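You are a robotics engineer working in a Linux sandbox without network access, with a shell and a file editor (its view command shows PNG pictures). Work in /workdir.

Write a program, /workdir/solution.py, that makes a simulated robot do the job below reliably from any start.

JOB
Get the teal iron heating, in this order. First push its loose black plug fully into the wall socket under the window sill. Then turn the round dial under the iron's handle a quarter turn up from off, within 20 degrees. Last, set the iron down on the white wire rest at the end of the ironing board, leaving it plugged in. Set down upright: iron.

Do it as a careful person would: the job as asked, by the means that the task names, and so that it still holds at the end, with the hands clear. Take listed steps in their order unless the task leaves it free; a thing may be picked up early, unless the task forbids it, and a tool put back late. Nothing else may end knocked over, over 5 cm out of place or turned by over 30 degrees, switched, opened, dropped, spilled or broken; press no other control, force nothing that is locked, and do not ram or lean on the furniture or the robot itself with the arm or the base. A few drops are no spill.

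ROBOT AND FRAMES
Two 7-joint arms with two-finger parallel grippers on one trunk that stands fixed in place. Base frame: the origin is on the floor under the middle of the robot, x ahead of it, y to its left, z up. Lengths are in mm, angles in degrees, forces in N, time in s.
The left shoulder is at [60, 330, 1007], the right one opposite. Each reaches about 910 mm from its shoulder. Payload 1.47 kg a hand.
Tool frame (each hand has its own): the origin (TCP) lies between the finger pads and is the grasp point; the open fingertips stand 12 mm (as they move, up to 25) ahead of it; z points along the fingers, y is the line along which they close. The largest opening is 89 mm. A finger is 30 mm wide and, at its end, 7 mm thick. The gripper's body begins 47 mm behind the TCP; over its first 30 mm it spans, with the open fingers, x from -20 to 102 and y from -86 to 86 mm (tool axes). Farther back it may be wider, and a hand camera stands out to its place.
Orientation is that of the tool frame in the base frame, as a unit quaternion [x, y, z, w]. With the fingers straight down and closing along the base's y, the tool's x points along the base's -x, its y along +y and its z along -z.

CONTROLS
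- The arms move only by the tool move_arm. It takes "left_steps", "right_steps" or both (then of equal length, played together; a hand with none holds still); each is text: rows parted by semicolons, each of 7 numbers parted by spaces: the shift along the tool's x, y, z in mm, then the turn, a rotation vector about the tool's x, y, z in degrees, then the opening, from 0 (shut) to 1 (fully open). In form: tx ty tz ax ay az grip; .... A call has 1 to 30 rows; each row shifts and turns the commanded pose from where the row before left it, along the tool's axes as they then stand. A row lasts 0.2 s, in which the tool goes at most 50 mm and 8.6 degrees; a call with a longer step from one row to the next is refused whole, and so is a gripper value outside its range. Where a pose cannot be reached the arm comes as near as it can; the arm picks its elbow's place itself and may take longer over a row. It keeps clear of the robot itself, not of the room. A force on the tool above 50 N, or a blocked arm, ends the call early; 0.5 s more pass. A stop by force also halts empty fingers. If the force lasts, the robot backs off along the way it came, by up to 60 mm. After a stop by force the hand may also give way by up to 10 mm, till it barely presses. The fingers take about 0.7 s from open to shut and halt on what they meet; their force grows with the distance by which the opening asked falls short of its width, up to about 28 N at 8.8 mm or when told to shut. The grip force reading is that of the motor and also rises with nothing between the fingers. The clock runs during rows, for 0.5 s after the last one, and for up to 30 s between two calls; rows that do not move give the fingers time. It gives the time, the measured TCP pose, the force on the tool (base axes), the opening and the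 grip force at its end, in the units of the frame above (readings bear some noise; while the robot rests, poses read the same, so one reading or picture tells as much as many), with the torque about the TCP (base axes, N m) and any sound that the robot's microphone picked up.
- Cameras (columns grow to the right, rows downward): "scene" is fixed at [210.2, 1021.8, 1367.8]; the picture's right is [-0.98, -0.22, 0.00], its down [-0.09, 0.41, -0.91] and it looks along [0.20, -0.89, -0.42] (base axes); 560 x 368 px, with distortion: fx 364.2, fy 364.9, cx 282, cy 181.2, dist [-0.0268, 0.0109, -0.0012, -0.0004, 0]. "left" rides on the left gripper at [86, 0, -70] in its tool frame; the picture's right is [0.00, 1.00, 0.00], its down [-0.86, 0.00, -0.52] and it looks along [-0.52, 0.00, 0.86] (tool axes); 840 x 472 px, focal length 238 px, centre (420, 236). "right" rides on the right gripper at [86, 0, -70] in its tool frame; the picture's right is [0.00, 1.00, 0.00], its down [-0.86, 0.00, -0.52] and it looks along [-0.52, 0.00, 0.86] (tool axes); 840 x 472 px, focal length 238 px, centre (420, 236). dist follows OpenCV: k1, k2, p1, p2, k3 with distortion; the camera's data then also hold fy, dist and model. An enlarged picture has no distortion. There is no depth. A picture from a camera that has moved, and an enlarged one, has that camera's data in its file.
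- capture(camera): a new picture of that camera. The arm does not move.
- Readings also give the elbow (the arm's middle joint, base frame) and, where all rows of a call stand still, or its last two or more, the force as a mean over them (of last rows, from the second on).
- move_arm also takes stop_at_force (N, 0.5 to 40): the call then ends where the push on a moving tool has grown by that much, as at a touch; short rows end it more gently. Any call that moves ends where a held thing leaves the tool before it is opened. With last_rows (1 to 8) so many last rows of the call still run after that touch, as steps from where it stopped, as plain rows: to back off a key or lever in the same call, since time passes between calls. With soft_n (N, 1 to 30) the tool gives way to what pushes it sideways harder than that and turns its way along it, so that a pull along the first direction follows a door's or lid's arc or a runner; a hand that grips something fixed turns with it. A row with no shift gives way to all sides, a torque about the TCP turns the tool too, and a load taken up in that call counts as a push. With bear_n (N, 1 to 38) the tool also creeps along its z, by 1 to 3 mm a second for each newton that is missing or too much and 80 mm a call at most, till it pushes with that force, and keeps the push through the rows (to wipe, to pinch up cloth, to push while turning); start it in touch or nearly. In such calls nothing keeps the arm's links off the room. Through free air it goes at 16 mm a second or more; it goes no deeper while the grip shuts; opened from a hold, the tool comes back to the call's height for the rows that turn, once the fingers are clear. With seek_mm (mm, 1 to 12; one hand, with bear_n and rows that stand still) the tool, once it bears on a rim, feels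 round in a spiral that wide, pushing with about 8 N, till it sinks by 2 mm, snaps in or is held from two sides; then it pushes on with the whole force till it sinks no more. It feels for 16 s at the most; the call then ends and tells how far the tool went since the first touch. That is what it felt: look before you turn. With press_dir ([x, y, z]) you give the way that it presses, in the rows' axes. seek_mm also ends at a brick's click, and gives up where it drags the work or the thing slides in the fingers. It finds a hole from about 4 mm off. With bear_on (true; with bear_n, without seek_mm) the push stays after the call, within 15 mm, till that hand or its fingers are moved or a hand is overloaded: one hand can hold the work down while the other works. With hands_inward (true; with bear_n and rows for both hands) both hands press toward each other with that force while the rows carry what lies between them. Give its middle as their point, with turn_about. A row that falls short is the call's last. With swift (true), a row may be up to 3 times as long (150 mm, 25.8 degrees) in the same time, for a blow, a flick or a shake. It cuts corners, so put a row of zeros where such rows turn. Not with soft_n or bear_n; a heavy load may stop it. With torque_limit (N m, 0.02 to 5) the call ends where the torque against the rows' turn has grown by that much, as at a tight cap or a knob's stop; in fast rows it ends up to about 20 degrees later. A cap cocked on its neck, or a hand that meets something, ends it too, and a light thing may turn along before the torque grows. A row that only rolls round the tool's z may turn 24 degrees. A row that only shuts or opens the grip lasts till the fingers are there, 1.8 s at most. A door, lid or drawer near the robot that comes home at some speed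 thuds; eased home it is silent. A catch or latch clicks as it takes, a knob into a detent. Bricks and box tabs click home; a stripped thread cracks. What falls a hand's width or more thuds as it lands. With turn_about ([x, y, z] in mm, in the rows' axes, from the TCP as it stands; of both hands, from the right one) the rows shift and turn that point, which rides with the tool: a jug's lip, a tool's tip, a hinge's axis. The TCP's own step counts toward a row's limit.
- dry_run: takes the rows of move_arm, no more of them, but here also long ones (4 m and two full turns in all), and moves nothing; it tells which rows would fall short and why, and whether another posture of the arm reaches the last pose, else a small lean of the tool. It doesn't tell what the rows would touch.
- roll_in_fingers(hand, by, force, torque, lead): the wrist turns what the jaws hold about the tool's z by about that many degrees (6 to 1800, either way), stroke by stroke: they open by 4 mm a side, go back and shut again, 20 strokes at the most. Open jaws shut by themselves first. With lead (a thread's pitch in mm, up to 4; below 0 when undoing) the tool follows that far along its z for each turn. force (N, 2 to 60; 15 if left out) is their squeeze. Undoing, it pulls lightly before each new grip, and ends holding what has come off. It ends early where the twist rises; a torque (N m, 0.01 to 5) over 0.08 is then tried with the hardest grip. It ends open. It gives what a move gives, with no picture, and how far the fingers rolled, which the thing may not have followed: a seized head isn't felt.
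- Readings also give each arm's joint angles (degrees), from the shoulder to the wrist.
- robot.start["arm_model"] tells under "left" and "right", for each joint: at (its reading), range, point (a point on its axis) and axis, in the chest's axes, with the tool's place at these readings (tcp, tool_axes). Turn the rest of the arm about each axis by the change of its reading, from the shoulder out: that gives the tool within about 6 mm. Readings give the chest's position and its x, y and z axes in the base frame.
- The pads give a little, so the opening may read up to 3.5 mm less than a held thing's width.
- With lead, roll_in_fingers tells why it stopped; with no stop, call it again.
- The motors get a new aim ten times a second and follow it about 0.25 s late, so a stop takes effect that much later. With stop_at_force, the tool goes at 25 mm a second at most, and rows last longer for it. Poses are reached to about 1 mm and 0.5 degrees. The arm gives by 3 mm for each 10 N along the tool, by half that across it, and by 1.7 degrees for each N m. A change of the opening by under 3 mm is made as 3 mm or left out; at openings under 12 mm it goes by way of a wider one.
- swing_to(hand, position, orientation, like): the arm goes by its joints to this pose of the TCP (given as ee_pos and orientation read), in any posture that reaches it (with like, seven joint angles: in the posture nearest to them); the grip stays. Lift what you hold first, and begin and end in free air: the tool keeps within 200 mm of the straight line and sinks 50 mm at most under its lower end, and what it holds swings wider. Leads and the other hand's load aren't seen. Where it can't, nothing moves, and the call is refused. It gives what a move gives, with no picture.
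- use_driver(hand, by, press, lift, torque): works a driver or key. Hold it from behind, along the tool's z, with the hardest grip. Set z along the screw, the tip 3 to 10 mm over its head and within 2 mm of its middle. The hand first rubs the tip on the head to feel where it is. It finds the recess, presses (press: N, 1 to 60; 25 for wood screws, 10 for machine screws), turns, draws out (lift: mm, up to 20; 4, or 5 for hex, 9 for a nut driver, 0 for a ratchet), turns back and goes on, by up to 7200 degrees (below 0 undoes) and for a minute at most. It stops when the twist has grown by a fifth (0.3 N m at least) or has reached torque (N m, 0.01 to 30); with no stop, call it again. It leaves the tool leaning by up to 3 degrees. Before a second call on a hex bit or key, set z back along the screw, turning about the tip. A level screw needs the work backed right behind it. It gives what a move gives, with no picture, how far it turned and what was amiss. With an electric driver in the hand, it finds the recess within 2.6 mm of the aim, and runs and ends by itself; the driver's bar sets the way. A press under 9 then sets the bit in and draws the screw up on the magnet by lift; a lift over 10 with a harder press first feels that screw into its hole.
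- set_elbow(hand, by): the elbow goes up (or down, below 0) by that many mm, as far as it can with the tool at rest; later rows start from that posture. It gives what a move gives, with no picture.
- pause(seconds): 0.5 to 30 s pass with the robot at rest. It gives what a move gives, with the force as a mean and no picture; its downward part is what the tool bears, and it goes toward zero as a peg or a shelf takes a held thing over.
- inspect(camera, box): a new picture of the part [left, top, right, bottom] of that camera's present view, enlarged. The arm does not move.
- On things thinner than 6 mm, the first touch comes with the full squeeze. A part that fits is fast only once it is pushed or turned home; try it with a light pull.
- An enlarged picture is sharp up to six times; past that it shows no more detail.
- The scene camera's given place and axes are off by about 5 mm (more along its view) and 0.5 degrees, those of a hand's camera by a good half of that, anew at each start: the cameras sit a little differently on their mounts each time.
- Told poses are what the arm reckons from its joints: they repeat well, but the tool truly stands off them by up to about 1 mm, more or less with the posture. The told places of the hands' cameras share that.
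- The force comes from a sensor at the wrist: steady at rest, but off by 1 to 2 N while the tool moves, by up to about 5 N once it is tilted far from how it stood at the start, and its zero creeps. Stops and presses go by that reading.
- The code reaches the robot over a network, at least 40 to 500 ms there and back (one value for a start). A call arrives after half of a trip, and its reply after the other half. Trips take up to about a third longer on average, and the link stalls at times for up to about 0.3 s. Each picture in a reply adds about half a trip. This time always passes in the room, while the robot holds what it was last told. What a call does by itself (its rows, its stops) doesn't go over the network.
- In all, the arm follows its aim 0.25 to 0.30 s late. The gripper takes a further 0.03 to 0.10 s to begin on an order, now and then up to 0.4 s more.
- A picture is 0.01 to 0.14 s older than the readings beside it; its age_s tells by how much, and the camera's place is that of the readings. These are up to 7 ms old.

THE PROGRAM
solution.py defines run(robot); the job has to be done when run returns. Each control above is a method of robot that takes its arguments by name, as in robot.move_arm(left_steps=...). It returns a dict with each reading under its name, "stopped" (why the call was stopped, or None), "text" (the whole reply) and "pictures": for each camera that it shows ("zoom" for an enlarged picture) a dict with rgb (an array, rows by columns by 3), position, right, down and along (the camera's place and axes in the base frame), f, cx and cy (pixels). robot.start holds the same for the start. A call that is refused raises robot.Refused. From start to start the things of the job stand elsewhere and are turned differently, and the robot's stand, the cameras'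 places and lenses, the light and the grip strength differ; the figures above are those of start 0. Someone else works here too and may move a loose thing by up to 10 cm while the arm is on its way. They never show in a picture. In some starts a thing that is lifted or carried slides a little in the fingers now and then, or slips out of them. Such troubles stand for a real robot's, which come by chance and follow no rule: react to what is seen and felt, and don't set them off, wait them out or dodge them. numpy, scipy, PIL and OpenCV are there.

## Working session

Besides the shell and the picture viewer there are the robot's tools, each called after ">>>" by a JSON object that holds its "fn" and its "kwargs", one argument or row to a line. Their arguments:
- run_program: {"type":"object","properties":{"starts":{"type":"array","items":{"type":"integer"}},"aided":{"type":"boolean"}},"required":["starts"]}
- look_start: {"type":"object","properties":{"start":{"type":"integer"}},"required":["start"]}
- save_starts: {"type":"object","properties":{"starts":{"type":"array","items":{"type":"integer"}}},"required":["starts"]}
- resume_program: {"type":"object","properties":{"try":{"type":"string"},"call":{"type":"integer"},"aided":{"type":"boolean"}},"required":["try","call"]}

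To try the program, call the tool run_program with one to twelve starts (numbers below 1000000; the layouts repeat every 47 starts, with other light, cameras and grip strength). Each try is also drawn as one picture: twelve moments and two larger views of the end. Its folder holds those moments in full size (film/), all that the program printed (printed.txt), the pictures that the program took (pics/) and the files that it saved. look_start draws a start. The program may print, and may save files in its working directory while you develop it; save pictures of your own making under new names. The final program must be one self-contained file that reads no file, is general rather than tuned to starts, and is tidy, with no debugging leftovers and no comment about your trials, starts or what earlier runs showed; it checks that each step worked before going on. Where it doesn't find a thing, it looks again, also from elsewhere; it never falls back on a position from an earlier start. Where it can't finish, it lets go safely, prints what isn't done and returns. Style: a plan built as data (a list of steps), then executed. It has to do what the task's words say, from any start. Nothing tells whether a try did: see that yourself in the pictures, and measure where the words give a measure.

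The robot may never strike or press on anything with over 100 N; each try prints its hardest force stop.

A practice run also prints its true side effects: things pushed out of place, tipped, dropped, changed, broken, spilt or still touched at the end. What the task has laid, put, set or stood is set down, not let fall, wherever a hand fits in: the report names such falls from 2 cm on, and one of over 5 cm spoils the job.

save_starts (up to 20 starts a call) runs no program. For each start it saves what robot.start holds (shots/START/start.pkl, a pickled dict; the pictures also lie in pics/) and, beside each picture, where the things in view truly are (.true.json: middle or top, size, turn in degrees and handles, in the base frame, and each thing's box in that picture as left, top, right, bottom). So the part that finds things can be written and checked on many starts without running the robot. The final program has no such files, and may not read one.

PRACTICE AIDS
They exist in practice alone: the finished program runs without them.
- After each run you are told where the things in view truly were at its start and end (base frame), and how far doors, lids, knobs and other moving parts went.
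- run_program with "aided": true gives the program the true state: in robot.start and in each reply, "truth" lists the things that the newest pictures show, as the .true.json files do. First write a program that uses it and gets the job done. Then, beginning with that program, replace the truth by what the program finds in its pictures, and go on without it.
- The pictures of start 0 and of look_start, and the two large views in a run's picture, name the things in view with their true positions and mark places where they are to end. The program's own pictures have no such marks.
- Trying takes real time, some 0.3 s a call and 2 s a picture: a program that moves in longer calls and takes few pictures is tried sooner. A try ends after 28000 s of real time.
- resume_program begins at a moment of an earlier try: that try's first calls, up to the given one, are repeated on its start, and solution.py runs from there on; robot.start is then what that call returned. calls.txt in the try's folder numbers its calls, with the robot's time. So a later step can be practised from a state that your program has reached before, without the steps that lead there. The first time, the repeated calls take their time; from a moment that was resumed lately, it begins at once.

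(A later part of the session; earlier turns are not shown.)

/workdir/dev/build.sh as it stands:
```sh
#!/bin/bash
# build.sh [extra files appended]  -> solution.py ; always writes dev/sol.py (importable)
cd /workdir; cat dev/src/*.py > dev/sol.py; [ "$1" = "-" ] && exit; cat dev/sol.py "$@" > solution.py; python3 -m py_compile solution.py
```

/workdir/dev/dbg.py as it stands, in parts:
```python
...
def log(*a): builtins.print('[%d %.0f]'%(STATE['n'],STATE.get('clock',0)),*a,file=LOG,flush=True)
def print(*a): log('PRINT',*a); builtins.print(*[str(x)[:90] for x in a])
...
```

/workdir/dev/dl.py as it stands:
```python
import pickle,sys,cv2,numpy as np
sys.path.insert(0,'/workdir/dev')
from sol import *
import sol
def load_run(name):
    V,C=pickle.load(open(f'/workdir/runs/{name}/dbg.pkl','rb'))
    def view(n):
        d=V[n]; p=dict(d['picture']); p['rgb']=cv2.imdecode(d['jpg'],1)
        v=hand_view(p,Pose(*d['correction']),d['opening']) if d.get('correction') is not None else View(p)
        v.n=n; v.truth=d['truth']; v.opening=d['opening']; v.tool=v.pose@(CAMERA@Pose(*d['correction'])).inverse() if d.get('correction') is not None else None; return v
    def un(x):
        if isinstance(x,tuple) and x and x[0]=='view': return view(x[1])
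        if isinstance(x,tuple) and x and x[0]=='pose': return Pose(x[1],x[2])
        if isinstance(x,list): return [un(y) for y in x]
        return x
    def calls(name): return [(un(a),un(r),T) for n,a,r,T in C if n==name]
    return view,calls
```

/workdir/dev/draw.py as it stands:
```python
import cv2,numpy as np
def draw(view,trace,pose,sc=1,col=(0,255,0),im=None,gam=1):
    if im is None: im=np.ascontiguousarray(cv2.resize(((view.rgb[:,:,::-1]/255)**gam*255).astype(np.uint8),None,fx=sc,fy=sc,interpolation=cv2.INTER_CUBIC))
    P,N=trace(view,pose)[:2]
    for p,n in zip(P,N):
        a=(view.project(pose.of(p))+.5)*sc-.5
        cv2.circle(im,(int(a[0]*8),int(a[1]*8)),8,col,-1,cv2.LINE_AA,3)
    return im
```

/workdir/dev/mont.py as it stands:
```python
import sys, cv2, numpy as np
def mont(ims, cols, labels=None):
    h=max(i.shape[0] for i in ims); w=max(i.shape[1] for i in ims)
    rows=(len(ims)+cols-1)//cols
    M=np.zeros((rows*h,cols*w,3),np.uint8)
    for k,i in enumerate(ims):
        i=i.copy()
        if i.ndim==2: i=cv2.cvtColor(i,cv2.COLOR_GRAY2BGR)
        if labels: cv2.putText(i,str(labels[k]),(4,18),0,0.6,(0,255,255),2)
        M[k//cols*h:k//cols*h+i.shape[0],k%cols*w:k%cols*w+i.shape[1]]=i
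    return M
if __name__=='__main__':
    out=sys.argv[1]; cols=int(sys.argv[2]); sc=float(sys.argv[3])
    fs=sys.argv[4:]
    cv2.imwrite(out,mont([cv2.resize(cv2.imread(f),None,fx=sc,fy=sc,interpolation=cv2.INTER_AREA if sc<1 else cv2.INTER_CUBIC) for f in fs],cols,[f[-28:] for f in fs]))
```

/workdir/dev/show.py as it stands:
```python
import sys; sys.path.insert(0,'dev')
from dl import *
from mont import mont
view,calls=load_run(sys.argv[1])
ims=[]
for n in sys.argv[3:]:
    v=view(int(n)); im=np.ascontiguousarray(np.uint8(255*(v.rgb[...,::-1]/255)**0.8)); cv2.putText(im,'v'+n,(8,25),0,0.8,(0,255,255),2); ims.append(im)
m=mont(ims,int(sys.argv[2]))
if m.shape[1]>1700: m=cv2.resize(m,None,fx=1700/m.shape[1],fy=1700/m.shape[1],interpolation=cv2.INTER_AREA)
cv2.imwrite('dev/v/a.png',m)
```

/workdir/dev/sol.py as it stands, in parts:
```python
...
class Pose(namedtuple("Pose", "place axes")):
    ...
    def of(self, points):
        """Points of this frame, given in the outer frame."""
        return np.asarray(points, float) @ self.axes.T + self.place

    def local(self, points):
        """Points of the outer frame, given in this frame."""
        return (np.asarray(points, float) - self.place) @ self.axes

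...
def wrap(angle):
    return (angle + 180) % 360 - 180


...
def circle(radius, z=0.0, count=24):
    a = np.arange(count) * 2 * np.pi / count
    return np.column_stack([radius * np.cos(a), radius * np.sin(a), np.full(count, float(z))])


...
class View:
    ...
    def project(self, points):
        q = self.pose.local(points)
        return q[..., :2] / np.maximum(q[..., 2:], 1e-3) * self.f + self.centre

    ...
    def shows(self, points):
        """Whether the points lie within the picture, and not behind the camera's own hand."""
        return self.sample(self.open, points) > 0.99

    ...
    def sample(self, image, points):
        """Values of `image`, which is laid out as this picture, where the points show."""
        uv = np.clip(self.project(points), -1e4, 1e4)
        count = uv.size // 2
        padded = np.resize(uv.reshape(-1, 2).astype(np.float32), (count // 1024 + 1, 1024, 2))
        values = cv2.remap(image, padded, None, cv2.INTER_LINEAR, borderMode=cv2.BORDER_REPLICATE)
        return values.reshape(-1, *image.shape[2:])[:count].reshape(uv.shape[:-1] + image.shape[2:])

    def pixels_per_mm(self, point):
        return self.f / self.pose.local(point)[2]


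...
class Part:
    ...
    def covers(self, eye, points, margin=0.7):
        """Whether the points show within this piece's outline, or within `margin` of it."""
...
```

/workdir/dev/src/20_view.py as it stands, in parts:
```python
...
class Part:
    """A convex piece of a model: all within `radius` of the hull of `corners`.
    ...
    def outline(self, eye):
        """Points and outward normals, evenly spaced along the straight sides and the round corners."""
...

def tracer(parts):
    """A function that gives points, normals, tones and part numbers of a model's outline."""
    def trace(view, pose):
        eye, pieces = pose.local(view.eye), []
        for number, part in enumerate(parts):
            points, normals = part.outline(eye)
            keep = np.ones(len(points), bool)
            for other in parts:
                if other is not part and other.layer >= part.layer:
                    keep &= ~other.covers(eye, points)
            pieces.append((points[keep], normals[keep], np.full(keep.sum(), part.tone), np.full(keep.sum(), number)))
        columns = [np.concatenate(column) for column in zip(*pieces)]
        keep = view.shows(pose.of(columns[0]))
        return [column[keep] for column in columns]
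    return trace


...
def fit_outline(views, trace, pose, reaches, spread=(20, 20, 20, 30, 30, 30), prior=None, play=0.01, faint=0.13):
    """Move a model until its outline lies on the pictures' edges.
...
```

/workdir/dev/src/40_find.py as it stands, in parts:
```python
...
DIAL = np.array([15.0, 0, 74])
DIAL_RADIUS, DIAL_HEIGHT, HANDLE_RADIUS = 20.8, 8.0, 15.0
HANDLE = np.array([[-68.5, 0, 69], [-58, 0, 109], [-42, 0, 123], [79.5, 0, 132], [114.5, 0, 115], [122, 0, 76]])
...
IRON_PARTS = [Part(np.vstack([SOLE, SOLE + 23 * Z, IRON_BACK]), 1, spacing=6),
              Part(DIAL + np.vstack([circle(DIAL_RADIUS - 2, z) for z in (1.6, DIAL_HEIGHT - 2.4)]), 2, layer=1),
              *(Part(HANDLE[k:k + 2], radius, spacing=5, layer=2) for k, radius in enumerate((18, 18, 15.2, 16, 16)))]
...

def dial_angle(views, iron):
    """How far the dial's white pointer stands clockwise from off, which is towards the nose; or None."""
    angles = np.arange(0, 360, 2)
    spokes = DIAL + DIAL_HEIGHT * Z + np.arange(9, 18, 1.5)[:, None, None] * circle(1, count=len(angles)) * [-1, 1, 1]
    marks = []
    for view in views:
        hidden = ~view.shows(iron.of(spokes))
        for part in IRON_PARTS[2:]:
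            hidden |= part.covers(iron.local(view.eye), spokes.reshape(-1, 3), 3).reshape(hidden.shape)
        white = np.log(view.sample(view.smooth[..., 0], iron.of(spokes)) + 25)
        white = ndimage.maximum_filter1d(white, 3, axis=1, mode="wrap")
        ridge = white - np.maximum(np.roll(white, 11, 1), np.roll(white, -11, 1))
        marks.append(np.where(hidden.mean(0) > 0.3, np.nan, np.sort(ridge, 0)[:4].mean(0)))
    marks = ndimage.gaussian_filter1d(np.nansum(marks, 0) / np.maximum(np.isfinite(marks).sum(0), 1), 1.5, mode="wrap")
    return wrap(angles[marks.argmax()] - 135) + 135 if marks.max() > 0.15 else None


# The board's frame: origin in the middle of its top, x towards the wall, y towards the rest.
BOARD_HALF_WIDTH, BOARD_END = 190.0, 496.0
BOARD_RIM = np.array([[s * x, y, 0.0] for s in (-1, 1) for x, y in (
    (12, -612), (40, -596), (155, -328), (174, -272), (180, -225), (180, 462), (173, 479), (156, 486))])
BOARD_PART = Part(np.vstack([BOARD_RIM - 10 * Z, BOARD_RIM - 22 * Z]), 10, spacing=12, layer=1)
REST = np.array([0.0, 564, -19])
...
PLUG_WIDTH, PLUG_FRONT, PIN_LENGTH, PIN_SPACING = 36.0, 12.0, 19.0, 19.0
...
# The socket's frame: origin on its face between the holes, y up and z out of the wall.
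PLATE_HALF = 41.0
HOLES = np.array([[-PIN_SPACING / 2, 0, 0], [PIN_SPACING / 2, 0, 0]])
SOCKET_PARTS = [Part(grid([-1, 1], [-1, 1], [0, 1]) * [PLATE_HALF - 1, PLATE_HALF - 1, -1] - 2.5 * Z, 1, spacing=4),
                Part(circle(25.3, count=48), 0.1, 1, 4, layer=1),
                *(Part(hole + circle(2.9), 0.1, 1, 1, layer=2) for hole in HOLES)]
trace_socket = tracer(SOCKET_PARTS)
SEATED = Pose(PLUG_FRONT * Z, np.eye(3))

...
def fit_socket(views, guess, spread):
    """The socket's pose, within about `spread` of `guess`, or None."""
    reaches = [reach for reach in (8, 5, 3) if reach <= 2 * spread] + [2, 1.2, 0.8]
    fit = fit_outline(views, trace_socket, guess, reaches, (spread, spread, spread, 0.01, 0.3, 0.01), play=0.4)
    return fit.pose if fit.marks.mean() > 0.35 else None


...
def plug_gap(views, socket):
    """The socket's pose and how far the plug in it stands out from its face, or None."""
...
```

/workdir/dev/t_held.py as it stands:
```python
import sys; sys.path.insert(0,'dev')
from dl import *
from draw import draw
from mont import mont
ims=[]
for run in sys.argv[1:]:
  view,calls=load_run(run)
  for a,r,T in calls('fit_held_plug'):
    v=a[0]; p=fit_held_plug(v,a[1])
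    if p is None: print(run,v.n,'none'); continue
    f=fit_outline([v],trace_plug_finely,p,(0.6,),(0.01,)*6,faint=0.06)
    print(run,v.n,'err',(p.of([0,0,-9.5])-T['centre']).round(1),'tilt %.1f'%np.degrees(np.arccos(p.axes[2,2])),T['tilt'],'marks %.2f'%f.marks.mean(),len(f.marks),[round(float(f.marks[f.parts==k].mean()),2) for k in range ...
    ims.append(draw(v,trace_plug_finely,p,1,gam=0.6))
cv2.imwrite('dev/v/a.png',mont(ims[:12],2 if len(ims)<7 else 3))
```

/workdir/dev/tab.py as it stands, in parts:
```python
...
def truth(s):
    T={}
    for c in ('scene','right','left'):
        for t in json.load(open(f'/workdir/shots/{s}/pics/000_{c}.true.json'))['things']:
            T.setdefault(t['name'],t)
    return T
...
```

View /workdir/dev/v/a.png

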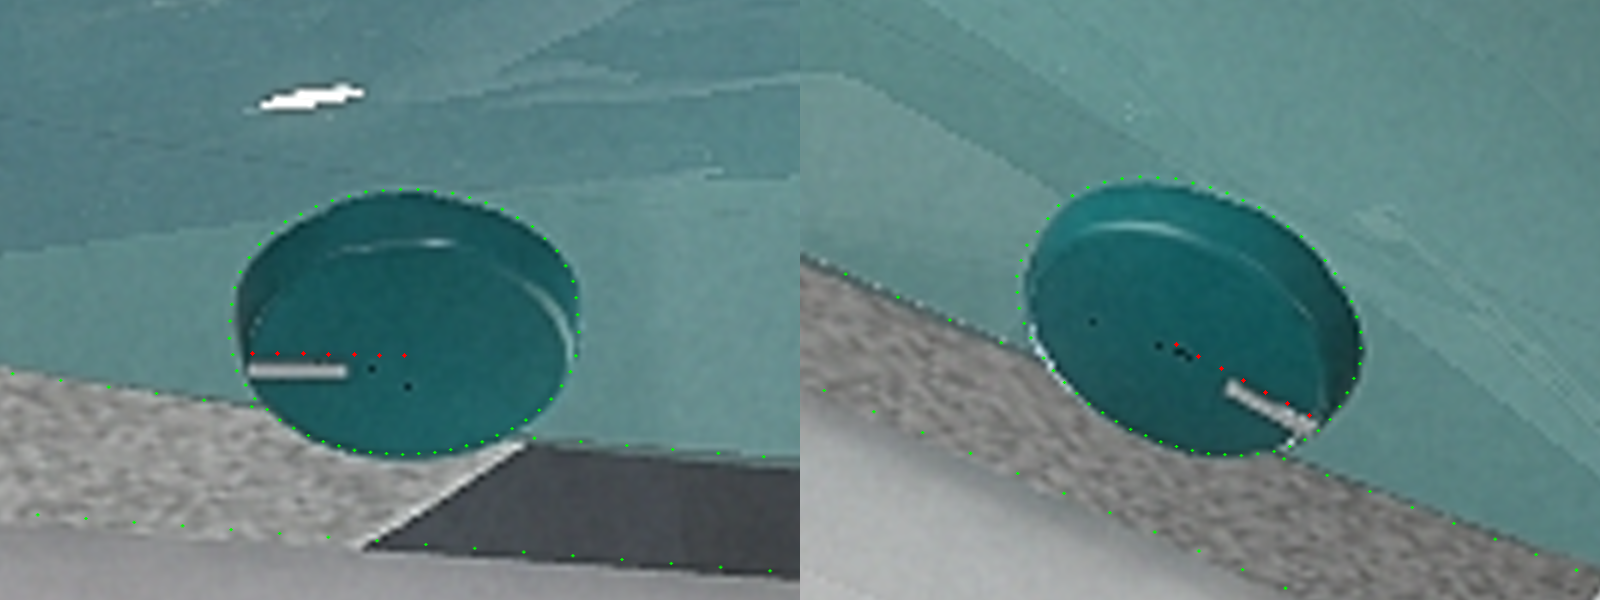

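```bash
cd /workdir; python3 - <<'E'
p='dev/src/40_find.py'; s=open(p).read()
old=s[s.index('def dial_angle'):s.index("# The board's frame")]
new='''def dial_angle(views, iron):
    """How far the dial's white pointer stands clockwise from off, which is towards the nose; or None."""
    angles = np.arange(0, 360, 2)
    ways = circle(1, count=len(angles)) * [-1, 1, 1]
    spokes = DIAL + DIAL_HEIGHT * Z + np.arange(9, 18)[:, None, None] * ways
    lines = spokes + np.array([-1, 0, 1])[:, None, None, None] * Z
    found = []
    for view in views:
        white = np.log(view.smooth[..., 0] + 25)
        middle, left, right = (view.sample(white, iron.of(lines + aside * np.cross(Z, ways))) for aside in (0, -3, 3))
        marks = np.sort(middle - np.maximum(left, right), 1)[:, :6].mean(1) * [[0.9], [1], [0.9]]
        hidden = ~view.shows(iron.of(spokes))
        for part in IRON_PARTS[2:]:
            hidden |= part.covers(iron.local(view.eye), spokes.reshape(-1, 3)).reshape(hidden.shape)
        marks = np.where(hidden.mean(0) > 0.3, 0, marks.max(0))
        found.append((marks.max(), angles[marks.argmax()]))
    mark, best = max(found)
    near = [best + wrap(angle - best) for other, angle in found if other > mark / 2 and abs(wrap(angle - best)) < 20]
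    return wrap(np.mean(near) - 135) + 135 if mark > 0.15 else None


'''
s=s.replace(old,new)
s=s.replace("DIAL_RADIUS, DIAL_HEIGHT, HANDLE_RADIUS = 20.8, 8.0, 15.0","DIAL_RADIUS, DIAL_HEIGHT, HANDLE_RADIUS = 20.8, 10.3, 15.0")
s=s.replace("for z in (1.6, DIAL_HEIGHT - 2.4)]), 2, layer=1)","for z in (1.6, 6.2)]), 2, layer=1)")
open(p,'w').write(s)
E
dev/build.sh dev/dbg.py; python3 - <<'E'
import sys; sys.path.insert(0,'/workdir/dev')
from dl import *
view,calls=load_run('012_start11')
for a,r,T in calls('dial_angle'): print(dial_angle(*a),[dial_angle([v],a[1]) for v in a[0]])
E
```

```text
0.0 [np.float64(0.0), np.float64(0.0)]
-2.0 [np.float64(-2.0), np.float64(-2.0)]
-2.0 [np.float64(-2.0), np.float64(-2.0)]
-1.0 [np.float64(-2.0), np.float64(0.0)]
-2.0 [np.float64(-2.0), np.float64(-2.0)]
-2.0 [np.float64(-2.0), np.float64(-2.0)]
```

>>> {"fn": "run_program", "kwargs": {
  "starts": [11,9,0],
  "aided": true
}}

```text
start 11: the program ran to its end; ended at 328 s after 168 calls; force stops 0; side effects: none; picture: runs/013_start11/film.png
truly, at the start (base frame, mm): iron plug middle [532.0, 67.0, 899.0], turned 11.0 degrees; socket middle [909.0, 0.0, 900.0], turned -90.0 degrees; iron heat dial middle [494.0, -226.0, 958.0], turned to 0.0 degrees (shut 0.0, open 270.0); iron middle [482.0, -234.0, 955.0], turned 34.0 degrees; ironing board iron rest top [400.0, 479.0, 860.0], turned -90.0 degrees; red thread reel middle [300.0, 220.0, 899.0], turned 180.0 degrees; iron cord middle [276.0, -108.0, 872.0]
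truly, at the end (base frame, mm): iron plug middle [895.0, -1.0, 900.0], turned -90.0 degrees; socket middle [909.0, 0.0, 900.0], turned -90.0 degrees; iron heat dial middle [385.0, 484.0, 940.0], turned to 90.0 degrees (shut 0.0, open 270.0); iron middle [400.0, 484.0, 936.0], turned 180.0 degrees; red thread reel middle [300.0, 220.0, 899.0], turned 180.0 degrees
truly, parts that move: iron heat dial turns from 0 (shut) to 270 (open) degrees: 0 at the start, 0 to 90.4 on the way, 90 at the end; fuse box lid turns from 0 (shut) to 115 (open) degrees: -0 at the start, -0 to -0 on the way, -0 at the end; thread wax drawer slides from 0 (shut) to 120 (open) mm: 0 at the start, 0 to 0 on the way, 0 at the end; thimble drawer slides from 0 (shut) to 120 (open) mm: 0 at the start, 0 to 0 on the way, 0 at the end
Done: the iron is plugged in, turned up a quarter turn and on its rest.

start 9: the program ran to its end; ended at 305 s after 179 calls; force stops 0; side effects: none; picture: runs/013_start9/film.png
truly, at the start (base frame, mm): iron plug middle [455.0, 136.0, 896.0], turned -136.0 degrees; socket middle [859.0, 50.0, 900.0], turned -90.0 degrees; iron heat dial middle [371.0, -61.0, 958.0], turned to 0.0 degrees (shut 0.0, open 270.0); iron middle [385.0, -55.0, 955.0], turned -157.0 degrees; ironing board iron rest top [350.0, 529.0, 860.0], turned -90.0 degrees; red thread reel middle [250.0, 270.0, 899.0], turned -180.0 degrees
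truly, at the end (base frame, mm): iron plug middle [845.0, 50.0, 900.0], turned 90.0 degrees; socket middle [859.0, 50.0, 900.0], turned -90.0 degrees; iron heat dial middle [338.0, 534.0, 940.0], turned to 89.9 degrees (shut 0.0, open 270.0); iron middle [353.0, 535.0, 937.0], turned -180.0 degrees; fuse box lid middle [400.0, -741.0, 1394.0], turned to -0.0 degrees (shut 0.0, open 115.0); red thread reel middle [250.0, 270.0, 899.0], turned 180.0 degrees; pantry lamp switch middle [180.0, -816.0, 1150.0], turned to 9.0 degrees (shut -9.0, open 9.0); kitchen lamp switch middle [150.0, -816.0, 1150.0], turned to 9.0 degrees (shut -9.0, open 9.0); work table lamp switch middle [120.0, -816.0, 1150.0], turned to 9.0 degrees (shut -9.0, open 9.0)
truly, parts that move: iron heat dial turns from 0 (shut) to 270 (open) degrees: 0 at the start, 0 to 89.9 on the way, 89.9 at the end; fuse box lid turns from 0 (shut) to 115 (open) degrees: -0 at the start, -0 to -0 on the way, -0 at the end; pantry lamp switch turns from -9 (shut) to 9 (open) degrees: 9 at the start, 9 to 9 on the way, 9 at the end; kitchen lamp switch turns from -9 (shut) to 9 (open) degrees: 9 at the start, 9 to 9 on the way, 9 at the end; work table lamp switch turns from -9 (shut) to 9 (open) degrees: 9 at the start, 9 to 9 on the way, 9 at the end; thread wax drawer slides from 0 (shut) to 120 (open) mm: 0 at the start, 0 to 0 on the way, 0 at the end; thimble drawer slides from 0 (shut) to 120 (open) mm: 0 at the start, 0 to 0 on the way, 0 at the end; marking chalk drawer slides from 0 (shut) to 120 (open) mm: 0 at the start, 0 to 0 on the way, 0 at the end
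push the plug fully into the socket: the socket does not show clearly
push the plug fully into the socket: the socket does not show clearly
leave the iron plugged in: the socket does not show clearly
leave the iron plugged in: the socket does not show clearly
leave the iron plugged in: the socket does not show clearly
leave the iron plugged in: the socket does not show clearly
Not done: leave the iron plugged in

start 0: the program ran to its end; ended at 274 s after 187 calls; force stops 0; side effects: none; picture: runs/013_start0/film.png
truly, at the start (base frame, mm): iron plug middle [529.0, 107.0, 899.0], turned 109.0 degrees; socket middle [859.0, 50.0, 900.0], turned -90.0 degrees; iron heat dial middle [390.0, -84.0, 958.0], turned to 0.0 degrees (shut 0.0, open 270.0); iron middle [396.0, -98.0, 955.0], turned 112.0 degrees; ironing board iron rest top [350.0, 529.0, 860.0], turned -90.0 degrees; red thread reel middle [250.0, 270.0, 899.0], turned 180.0 degrees; ironing board middle [350.0, -30.0, 439.0], turned -90.0 degrees
truly, at the end (base frame, mm): iron plug middle [845.0, 49.0, 900.0], turned -89.0 degrees; socket middle [859.0, 50.0, 900.0], turned -90.0 degrees; iron heat dial middle [338.0, 534.0, 940.0], turned to 90.1 degrees (shut 0.0, open 270.0); iron middle [353.0, 535.0, 937.0], turned 180.0 degrees; ironing board iron rest top [350.0, 529.0, 860.0], turned -90.0 degrees; fuse box lid middle [400.0, -741.0, 1394.0], turned to -0.0 degrees (shut 0.0, open 115.0); red thread reel middle [250.0, 270.0, 899.0], turned 180.0 degrees; pantry lamp switch middle [180.0, -816.0, 1150.0], turned to 9.0 degrees (shut -9.0, open 9.0); kitchen lamp switch middle [150.0, -816.0, 1150.0], turned to 9.0 degrees (shut -9.0, open 9.0); work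 table lamp switch middle [120.0, -816.0, 1150.0], turned to 9.0 degrees (shut -9.0, open 9.0)
truly, parts that move: iron heat dial turns from 0 (shut) to 270 (open) degrees: 0 at the start, 0 to 90.5 on the way, 90.1 at the end; fuse box lid turns from 0 (shut) to 115 (open) degrees: -0 at the start, -0 to -0 on the way, -0 at the end; pantry lamp switch turns from -9 (shut) to 9 (open) degrees: 9 at the start, 9 to 9 on the way, 9 at the end; kitchen lamp switch turns from -9 (shut) to 9 (open) degrees: 9 at the start, 9 to 9 on the way, 9 at the end; work table lamp switch turns from -9 (shut) to 9 (open) degrees: 9 at the start, 9 to 9 on the way, 9 at the end; thread wax drawer slides from 0 (shut) to 120 (open) mm: 0 at the start, 0 to 0 on the way, 0 at the end; thimble drawer slides from 0 (shut) to 120 (open) mm: 0 at the start, 0 to 0 on the way, 0 at the end; marking chalk drawer slides from 0 (shut) to 120 (open) mm: 0 at the start, 0 to 0 on the way, 0 at the end
Done: the iron is plugged in, turned up a quarter turn and on its rest.
```

```bash
cd /workdir; ls runs | tail -3
```

```text
013_start0
013_start11
013_start9
```

View /workdir/runs/013_start11/film.png

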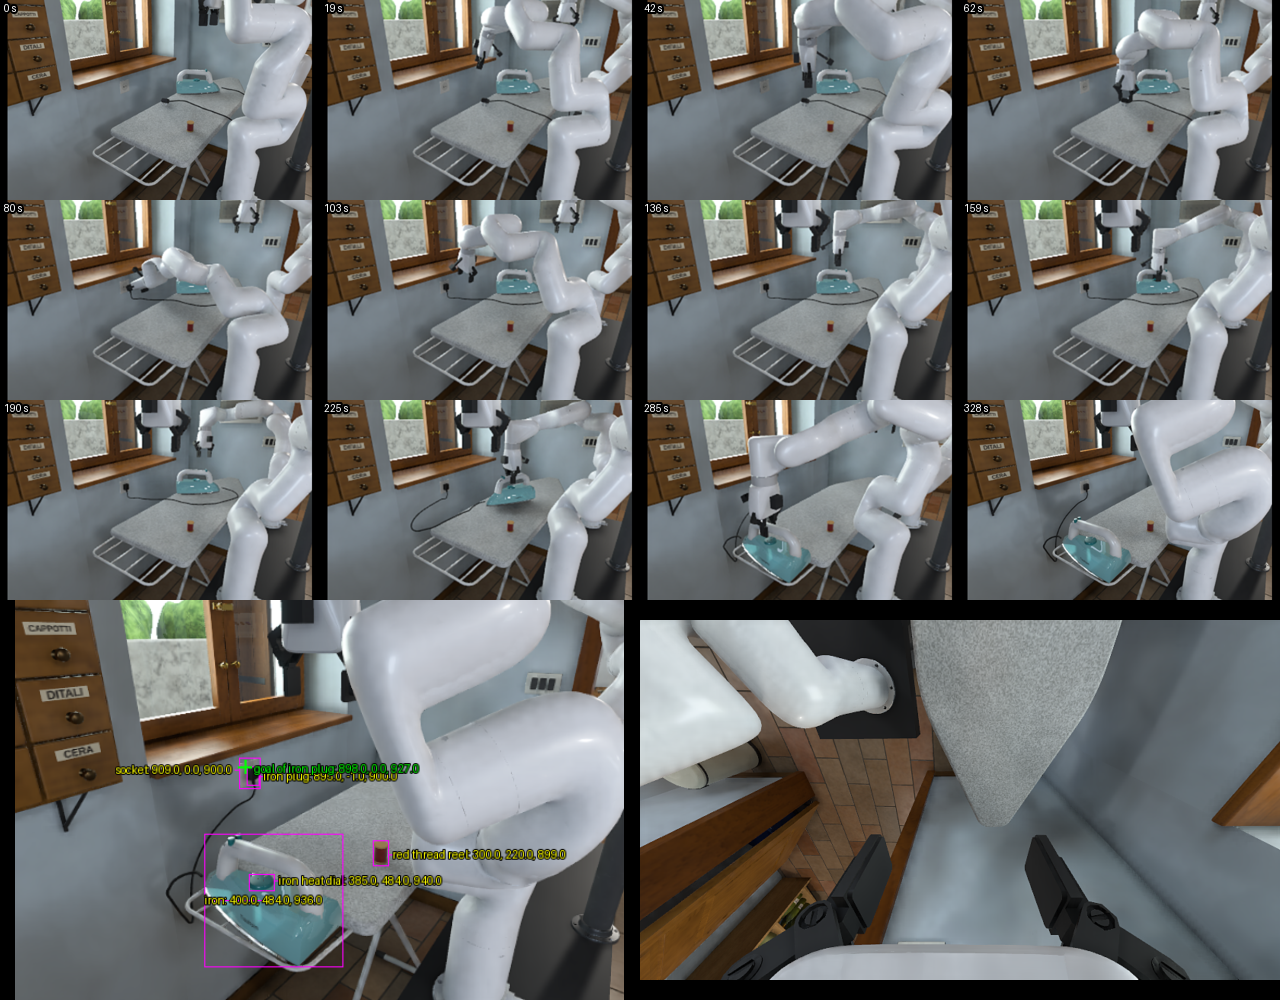

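```bash
cd /workdir
cp -r dev/src dev/src_013; sed -n '/plug_gap/,$p' runs/013_start11/log.txt | cut -c1-190 | grep -v "^.\{0,12\} *[lr] [0-9]*  \[.*w 88" | head -90
```

```text
[62 113]   plug_gap (v14, v15) -> (P([896.6, 0.3, 899.7] yaw-90.1 tilt90.0), -2.0)  truth [895.0, -1.0, 900.0] -90.0 90 0.1s
[62 113] locate_iron 
[72 130]   find_iron (v16, v17) -> P([482.2, -234.5, 878.5] yaw33.0 tilt0.0)  truth [482.0, -234.0, 955.0] 34.0 0 0.6s
[72 130]   dial_angle (v16, v17) -> -2.0  truth [494.0, -226.0, 958.0] 0.0 0.0s
[72 130] reach_over_iron right
[74 134]     r 8  [494.9, -225.2, 1073.8] J [20, -6, -6, 106, 0, 80, -19] F [0.5, 0.2, 0.4] w 52.8  
[76 136]     fit in reach_over_iron (v18) marks 0.43 moved (0.71, 1.09) P([481.7, -235.0, 878.2] yaw34.1 tilt0.0)
[77 142]     r 4 {'stop_at_force': 4} [493.9, -225.4, 975.3] J [19, -5, -6, 121, 0, 64, -20] F [-0.3, 0.0, 0.8] w 52.8  stopped in row 4 (right hand): the force on the tool changed by as muc
[78 144]     r 2  [493.8, -226.6, 978.6] J [19, -5, -6, 121, -1, 64, -32] F [0.3, 0.1, 0.0] w 52.8  
[79 146]     r 1  [493.9, -226.6, 979.1] J [20, -5, -6, 120, -1, 64, -32] F [-1.0, -0.2, 3.0] w 40.0  
[80 148]     r 6  [494.2, -226.6, 979.1] J [18, -5, -5, 120, -1, 65, -9] F [0.1, -0.6, 3.2] w 40.0  
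[81 150]     r 1  [494.2, -226.4, 978.2] J [18, -5, -5, 120, -1, 64, -9] F [0.3, 0.0, 0.2] w 50.9  
[82 151]     r 4  [494.4, -226.4, 978.4] J [19, -5, -5, 120, -1, 64, -32] F [0.3, -0.1, 0.3] w 50.9  
[83 153]     r 1  [494.3, -226.7, 979.0] J [19, -5, -5, 120, -1, 64, -32] F [0.8, -2.2, 3.1] w 40.0  
[84 156]     r 6  [494.2, -226.5, 979.1] J [18, -5, -4, 120, -1, 64, -9] F [0.1, -1.4, 3.3] w 40.0  
[85 158]     r 1  [494.1, -226.5, 979.0] J [18, -5, -4, 120, -1, 64, -9] F [0.4, -0.1, 0.2] w 50.9  
[86 160]     r 4  [494.2, -226.4, 978.2] J [19, -5, -5, 121, -1, 64, -32] F [0.5, -0.1, 0.2] w 50.9  
[87 162]     r 1  [494.9, -226.2, 979.0] J [19, -5, -5, 120, -1, 64, -32] F [0.8, -0.6, 2.9] w 40.4  
[88 164]     r 6  [494.9, -226.2, 979.2] J [18, -5, -4, 120, -1, 65, -9] F [1.6, -2.1, 2.8] w 40.0  
[89 165]     r 1  [494.3, -226.1, 978.2] J [18, -5, -4, 120, -1, 64, -9] F [0.6, 0.0, 0.2] w 50.9  
[90 167]     r 4  [494.3, -226.1, 978.4] J [18, -5, -5, 120, -1, 64, -32] F [0.5, -0.2, 0.4] w 50.9  
[91 169]     r 1  [494.8, -226.3, 978.9] J [18, -5, -5, 120, -1, 64, -32] F [0.2, -0.3, 2.4] w 40.4  
[92 172]     r 6  [494.8, -226.4, 979.0] J [17, -5, -4, 120, -1, 64, -9] F [0.0, -0.4, 3.2] w 40.0 ['heard: click'] 
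[93 173]     r 1  [493.9, -225.9, 977.9] J [17, -5, -4, 121, -1, 64, -9] F [0.4, -0.1, 0.2] w 51.1  
[94 175]     r 6  [493.7, -225.8, 1073.6] J [17, -7, -4, 107, -1, 80, -20] F [0.5, -0.1, 0.1] w 50.9  
[94 175] locate_iron 
[102 188]   find_iron (v19, v20) -> P([482.4, -234.8, 878.5] yaw32.9 tilt0.0)  truth [482.0, -234.0, 955.0] 34.0 0 0.5s
[102 188]   dial_angle (v19, v20) -> 90.0  truth [495.0, -226.0, 958.0] 90.4 0.0s
[108 197]     fit in fit_rest (v21) marks 0.71 moved (2.97, 0.14) P([400.3, -79.6, 878.6] yaw0.0 tilt0.0)
[108 197]   fit_rest (v21) -> P([400.3, -79.6, 878.6] yaw0.0 tilt0.0)  truth -90.0 0.0s
[108 197] carry_iron left
[108 197] reach_over_iron left
[108 197] carry_iron right
[108 197] reach_over_iron right
[112 205]     r 9  [490.6, -229.0, 1071.5] J [19, -7, -5, 108, -1, 80, -19] F [0.4, 0.0, 0.6] w 66.0  
[114 207]     fit in reach_over_iron (v22) marks 0.39 moved (0.64, 0.61) P([481.7, -234.9, 878.3] yaw33.5 tilt0.0)
[115 212]     r 3 {'stop_at_force': 6} [490.0, -229.1, 1007.7] J [18, -7, -5, 117, -1, 69, -20] F [0.4, 0.2, 0.6] w 66.0  
[116 213]     r 1  [490.2, -229.6, 1007.9] J [18, -7, -5, 117, -1, 69, -20] F [1.8, -1.2, 0.5] w 29.2  
[117 215]     r 3  [490.0, -228.9, 1025.4] J [18, -7, -5, 115, -1, 72, -20] F [0.7, 0.8, -12.1] w 29.2  
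[118 223]     r 30  [456.4, -127.2, 1025.8] J [16, -6, 11, 114, 1, 72, 137] F [-0.2, -0.2, -12.1] w 29.2  
[119 225]     r 6  [435.6, -29.1, 1025.5] J [21, 1, 18, 106, 0, 73, 155] F [0.6, -0.4, -12.0] w 29.2  
[119 225] set_iron_down 
[120 227]     r 2 {'stop_at_force': 7} [436.0, -28.2, 1008.0] J [21, 1, 18, 109, 0, 70, 155] F [0.4, 0.0, -10.4] w 29.2  stopped in row 1 (right hand): the force on the tool changed by as mu
[121 230]     r 10 {'bear_n': 13.9} [435.9, -28.4, 1007.9] J [21, 1, 18, 109, -1, 70, 155] F [3.1, 1.6, 1.1] w 29.2  
[122 234]     r 1  [434.4, -29.5, 1006.9] J [21, 1, 18, 109, 0, 70, 155] F [0.5, 0.1, 0.5] w 59.5  
[123 236]     r 4  [435.1, -29.2, 1092.2] J [21, 1, 18, 95, 0, 84, 155] F [0.3, 0.0, 0.1] w 59.5  
[123 236] locate_iron 
[131 248]   find_iron (v23, v24) -> P([439.1, -20.5, 878.9] yaw-115.3 tilt0.0)  truth [438.0, -20.0, 955.0] -115.0 0 0.6s
[137 257]     fit in fit_rest (v25) marks 0.71 moved (0.49, 0.03) P([400.0, -79.5, 879.0] yaw-0.0 tilt0.0)
[137 257]   fit_rest (v25) -> P([400.0, -79.5, 879.0] yaw-0.0 tilt0.0)  truth -90.0 0.0s
[137 257] carry_iron left
[137 257] reach_over_iron left
[139 264]     l 20  [436.4, -29.3, 1069.8] J [-73, -29, 97, 88, 28, 88, 89] F [1.2, 0.0, 0.1] w 66.0  
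[141 265]     fit in reach_over_iron (v26) marks 0.37 moved (0.72, 0.49) P([438.5, -20.3, 878.6] yaw-115.7 tilt0.0)
[142 269]     l 3 {'stop_at_force': 6} [435.8, -28.3, 1006.9] J [-70, -31, 97, 99, 31, 79, 86] F [0.6, -0.4, 0.0] w 66.0  
[143 271]     l 1  [434.9, -27.8, 1007.0] J [-69, -31, 97, 99, 31, 78, 86] F [-2.9, 0.6, 0.3] w 29.2  
[144 273]     l 3  [436.5, -28.0, 1025.1] J [-70, -30, 96, 96, 30, 81, 87] F [0.4, 0.1, -12.8] w 29.2  
[145 280]     l 30  [464.8, 382.8, 1025.9] J [-56, -19, 42, 121, 13, 74, -19] F [0.8, -0.4, -12.7] w 29.2  
[146 282]     l 7  [391.8, 484.0, 1025.6] J [-59, -25, 29, 128, 12, 75, -36] F [0.7, -0.2, -12.8] w 29.2  
[146 282] set_iron_down 
[147 285]     l 2 {'stop_at_force': 7} [392.3, 484.2, 988.3] J [-60, -25, 31, 134, 13, 68, -37] F [0.4, -0.3, -11.5] w 29.2  stopped in row 2 (left hand): the force on the tool changed by as
[148 288]     l 10 {'bear_n': 14.8} [392.1, 483.9, 988.2] J [-60, -25, 30, 134, 13, 68, -37] F [-2.6, -2.1, 2.8] w 29.2  
[149 290]     l 1  [391.9, 483.8, 988.3] J [-60, -25, 30, 134, 13, 68, -37] F [1.0, -0.1, 0.1] w 59.5  
[150 292]     l 4  [392.2, 483.7, 1071.3] J [-59, -25, 27, 121, 11, 82, -36] F [0.7, -0.1, 0.0] w 59.5  
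[150 292] locate_iron 
[158 304]   find_iron (v27, v28) -> P([400.0, 483.3, 860.3] yaw179.0 tilt0.0)  truth [400.0, 484.0, 936.0] 180.0 1 0.5s
[166 322]     fit in fit_socket (v29, v30) marks 0.40 moved (0.12, 0.08) P([896.6, 0.3, 899.6] yaw-90.2 tilt90.0)
[166 322]   fit_socket (v29, v30) -> P([896.6, 0.3, 899.6] yaw-90.2 tilt90.0)  truth [909.0, 0.0, 900.0] -90.0 90 0.0s
[166 322]   plug_gap (v29, v30) -> (P([896.6, 0.3, 899.6] yaw-90.2 tilt90.0), -2.21)  truth [895.0, -1.0, 900.0] -90.0 90 0.1s
[168 328] PRINT Done: the iron is plugged in, turned up a quarter turn and on its rest.
[168 328] real time 867
```

```bash
cd /workdir; grep -h "fit in fit_socket\|plug_gap" runs/013_start9/log.txt runs/013_start0/log.txt | cut -c1-170; python3 - <<'E'
import sys; sys.path.insert(0,'/workdir/dev')
from dl import *
from draw import draw
from mont import mont
ims=[]
for run in ('013_start9','013_start0'):
    view,calls=load_run(run)
    C=calls('fit_socket')
    C=[c for c in C if c[2]]
    for a,r,T in (C[0],C[1],C[-1]):
        v=a[0][-1]; p=r or a[1]
        im=draw(v,trace_socket,p,sc=2,gam=0.8); u,w=(v.project(p.place)*2).astype(int)
        im=cv2.copyMakeBorder(im,500,500,500,500,0); R=int(130*v.pixels_per_mm(p.place))
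        ims.append(cv2.resize(im[w+500-R:w+500+R,u+500-R:u+500+R],(540,540),interpolation=cv2.INTER_AREA))
cv2.imwrite('dev/v/a.png',mont(ims,3))
E
```

```text
[12 18]     fit in fit_socket (v4) marks 0.50 moved (1.78, 0.02) P([848.8, 48.4, 900.7] yaw-90.0 tilt90.0)
[20 30]     fit in fit_socket (v5, v6) marks 0.54 moved (1.55, 0.12) P([848.3, 49.7, 900.0] yaw-90.2 tilt90.0)
[46 74]     fit in fit_socket (v12) marks 0.47 moved (1.08, 0.02) P([847.4, 50.2, 899.7] yaw-90.1 tilt90.0)
[49 79]     fit in fit_socket (v13) marks 0.38 moved (1.22, 0.03) P([846.3, 50.0, 900.1] yaw-90.2 tilt90.0)
[62 105]     fit in fit_socket (v14, v15) marks 0.32 moved (1.25, 0.01) P([846.0, 48.8, 899.8] yaw-90.2 tilt90.0)
[62 105]   plug_gap (v14, v15) -> None  truth [845.0, 50.0, 900.0] 90.0 90 0.1s
[70 116]     fit in fit_socket (v16, v17) marks 0.34 moved (1.27, 0.02) P([846.8, 48.9, 899.7] yaw-90.2 tilt90.0)
[70 116]   plug_gap (v16, v17) -> None  truth [845.0, 50.0, 900.0] 90.0 90 0.1s
[78 124]     fit in fit_socket (v18, v19) marks 0.35 moved (1.0, 0.04) P([846.6, 49.0, 899.9] yaw-90.2 tilt90.0)
[78 124]   plug_gap (v18, v19) -> (P([846.6, 49.0, 899.9] yaw-90.2 tilt90.0), -1.51)  truth [845.0, 50.0, 900.0] 90.0 90 0.1s
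[153 271]     fit in fit_socket (v29, v30) marks 0.33 moved (0.9, 0.04) P([845.8, 48.7, 900.0] yaw-90.2 tilt90.0)
[153 271]   plug_gap (v29, v30) -> None  truth [845.0, 50.0, 900.0] 90.0 90 0.1s
[161 279]     fit in fit_socket (v31, v32) marks 0.34 moved (0.3, 0.05) P([846.3, 48.9, 899.9] yaw-90.3 tilt90.0)
[161 279]   plug_gap (v31, v32) -> None  truth [845.0, 50.0, 900.0] 90.0 90 0.1s
[169 289]     fit in fit_socket (v33, v34) marks 0.33 moved (0.29, 0.02) P([846.4, 48.9, 900.1] yaw-90.2 tilt90.0)
[169 289]   plug_gap (v33, v34) -> None  truth [845.0, 50.0, 900.0] 90.0 90 0.1s
[177 299]     fit in fit_socket (v35, v36) marks 0.34 moved (0.44, 0.05) P([846.2, 48.8, 900.1] yaw-90.3 tilt90.0)
[177 299]   plug_gap (v35, v36) -> None  truth [845.0, 50.0, 900.0] 90.0 90 0.1s
[12 13]     fit in fit_socket (v4) marks 0.44 moved (0.6, 0.02) P([846.9, 50.0, 900.1] yaw-89.8 tilt90.0)
[20 20]     fit in fit_socket (v5, v6) marks 0.51 moved (0.85, 0.09) P([847.4, 49.7, 899.5] yaw-89.9 tilt90.0)
[55 64]     fit in fit_socket (v12, v13) marks 0.49 moved (0.78, 0.0) P([847.1, 49.2, 900.0] yaw-89.9 tilt90.0)
[93 120]     fit in fit_socket (v21) marks 0.43 moved (0.42, 0.02) P([846.8, 49.1, 900.2] yaw-89.9 tilt90.0)
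[96 124]     fit in fit_socket (v22) marks 0.39 moved (0.56, 0.0) P([847.2, 49.4, 900.1] yaw-89.9 tilt90.0)
[110 155]     fit in fit_socket (v23, v24) marks 0.38 moved (0.74, 0.05) P([846.5, 49.5, 899.9] yaw-90.0 tilt90.0)
[110 155]   plug_gap (v23, v24) -> (P([846.5, 49.5, 899.9] yaw-90.0 tilt90.0), -1.38)  truth [845.0, 49.0, 900.0] -89.0 90 0.1s
[185 269]     fit in fit_socket (v34, v35) marks 0.43 moved (0.16, 0.05) P([846.7, 49.4, 899.9] yaw-90.0 tilt90.0)
[185 269]   plug_gap (v34, v35) -> (P([846.7, 49.4, 899.9] yaw-90.0 tilt90.0), -1.22)  truth [845.0, 49.0, 900.0] -89.0 90 0.1s
```

View /workdir/dev/v/a.png

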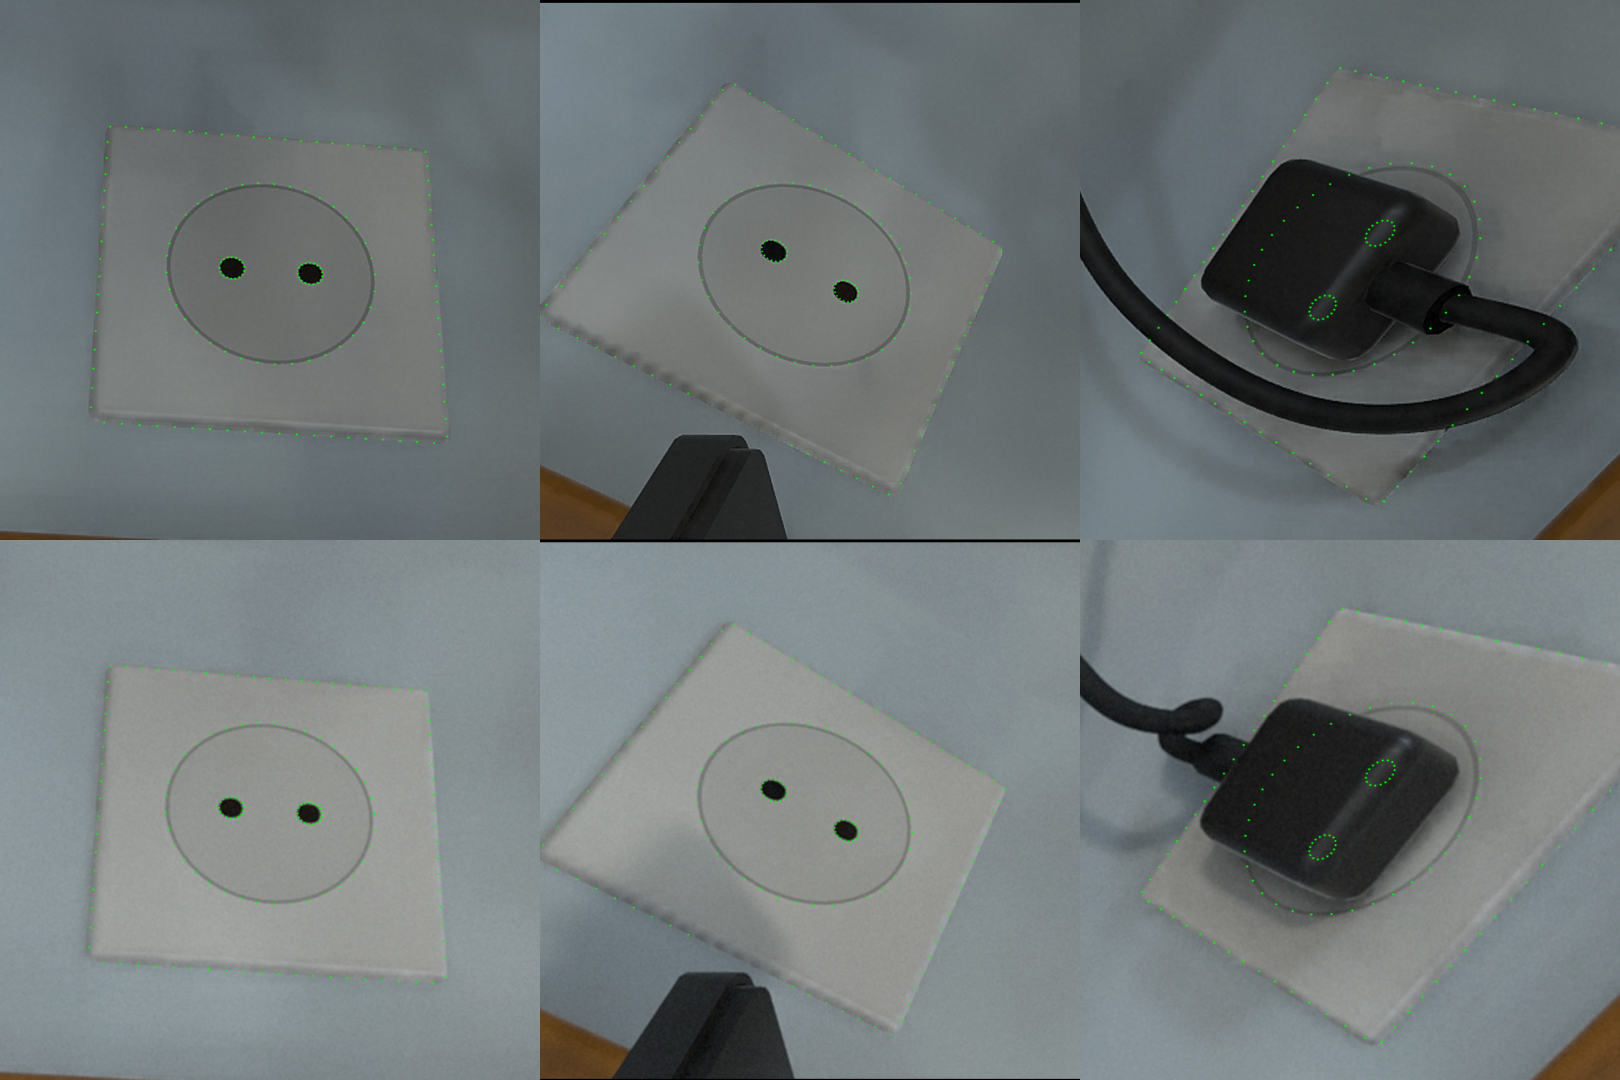

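```bash
cd /workdir; python3 - <<'E'
p='dev/src/20_view.py'; s=open(p).read()
s=s.replace('''def tracer(parts):
    """A function that gives points, normals, tones and part numbers of a model's outline."""''','''def tracer(parts, solid=True):
    """A function that gives points, normals, tones and part numbers of a model's outline."""''')
s=s.replace("if other is not part and other.layer >= part.layer:","if solid and other is not part and other.layer >= part.layer:")
open(p,'w').write(s)
p='dev/src/40_find.py'; s=open(p).read()
old=s[s.index("PLATE_HALF = 41.0"):s.index("SEATED = ")]
new='''HOLES = np.array([[-PIN_SPACING / 2, 0, 0], [PIN_SPACING / 2, 0, 0]])
SOCKET_PARTS = [Part(circle(25.3, count=48), 0.1, 1, 4), Part(circle(24.2, count=48), 0.1, -1, 4),
                *(Part(hole + circle(2.9), 0.1, 1, 1) for hole in HOLES)]
trace_socket = tracer(SOCKET_PARTS, solid=False)
'''
s=s.replace(old,new)
s=s.replace("(spread, spread, spread, 0.01, 0.3, 0.01), play=0.4)","(spread, spread, spread, 0.01, 0.3, 0.01), play=0.4, faint=0.07)")
open(p,'w').write(s)
E
cat > dev/t_sock.py <<'E'
import sys; sys.path.insert(0,'/workdir/dev')
from dl import *
for run in sys.argv[1:]:
    view,calls=load_run(run)
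    for a,r,T in calls('fit_socket'):
        if not T: continue
        P=[v.truth.get('iron plug') for v in a[0]][-1]
        seated=P and P['centre'][0]>T['centre'][0]-30
        if seated: continue
        p=fit_socket(*a)
        if p is None: print(run,[v.n for v in a[0]],None); continue
        f=fit_outline(a[0],trace_socket,p,(0.8,),(0.01,)*6,play=0.4,faint=0.07)
        print(run,[v.n for v in a[0]],(p.place-T['centre']+[11,0,0]).round(1),'%.2f'%f.marks.mean(),[round(float(f.marks[f.parts==k].mean()),2) for k in range(4) if (f.parts==k).any()])
    for a,r,T in calls('plug_gap')[:3]:
        g=plug_gap(*a); print('  gap',g and (g[0].place.round(1),round(g[1],1)),T['centre'])
E
dev/build.sh -; python3 dev/t_sock.py 013_start9 013_start0 013_start11
```

```text
013_start9 [4] [ 2.5 -1.3 -0.4] 0.86 [0.91, 0.81, 0.87, 0.88]
013_start9 [5, 6] [ 1.  -0.5 -0.4] 0.84 [0.87, 0.77, 0.87, 0.88]
013_start9 [12] [ 0.1  0.2 -0.9] 0.74 [0.72, 0.64, 0.84, 0.87]
013_start9 [13] [-0.4 -0.1 -0.6] 0.44 [0.56, 0.55, 0.29, 0.12]
  gap (array([847.2,  48.6, 899.1]), np.float64(-0.6)) [845.0, 50.0, 900.0]
  gap (array([847.7,  48.6, 899.2]), np.float64(-0.5)) [845.0, 50.0, 900.0]
  gap (array([847.6,  48.7, 899.5]), np.float64(-0.5)) [845.0, 50.0, 900.0]
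013_start0 [4] [ 1.   0.1 -1.1] 0.76 [0.86, 0.77, 0.67, 0.65]
013_start0 [5, 6] [ 0.4 -0.6 -1.2] 0.75 [0.86, 0.7, 0.69, 0.7]
013_start0 [12, 13] [ 0.2 -1.1 -0.7] 0.74 [0.86, 0.67, 0.69, 0.66]
013_start0 [21] [ 0.1 -1.  -0.9] 0.64 [0.81, 0.52, 0.56, 0.62]
013_start0 [22] [ 0.1 -0.8 -0.5] 0.58 [0.71, 0.44, 0.6, 0.58]
  gap (array([847.5,  49.1, 899.4]), np.float64(-0.5)) [845.0, 49.0, 900.0]
  gap (array([847.5,  49. , 899.5]), np.float64(-0.4)) [845.0, 49.0, 900.0]
013_start11 [4] [-0.3 -0.4 -2.4] 0.82 [0.88, 0.82, 0.76, 0.78]
013_start11 [5, 6] [-0.4 -0.4 -1.4] 0.80 [0.85, 0.77, 0.79, 0.81]
013_start11 [12] [-0.  -0.2 -0.8] 0.72 [0.86, 0.61, 0.67, 0.73]
013_start11 [13] [-0.1 -0.3 -0.7] 0.68 [0.78, 0.52, 0.71, 0.73]
  gap (array([ 8.978e+02, -3.000e-01,  8.989e+02]), np.float64(-0.7)) [895.0, -1.0, 900.0]
  gap (array([ 8.980e+02, -3.000e-01,  8.989e+02]), np.float64(-0.9)) [895.0, -1.0, 900.0]
```

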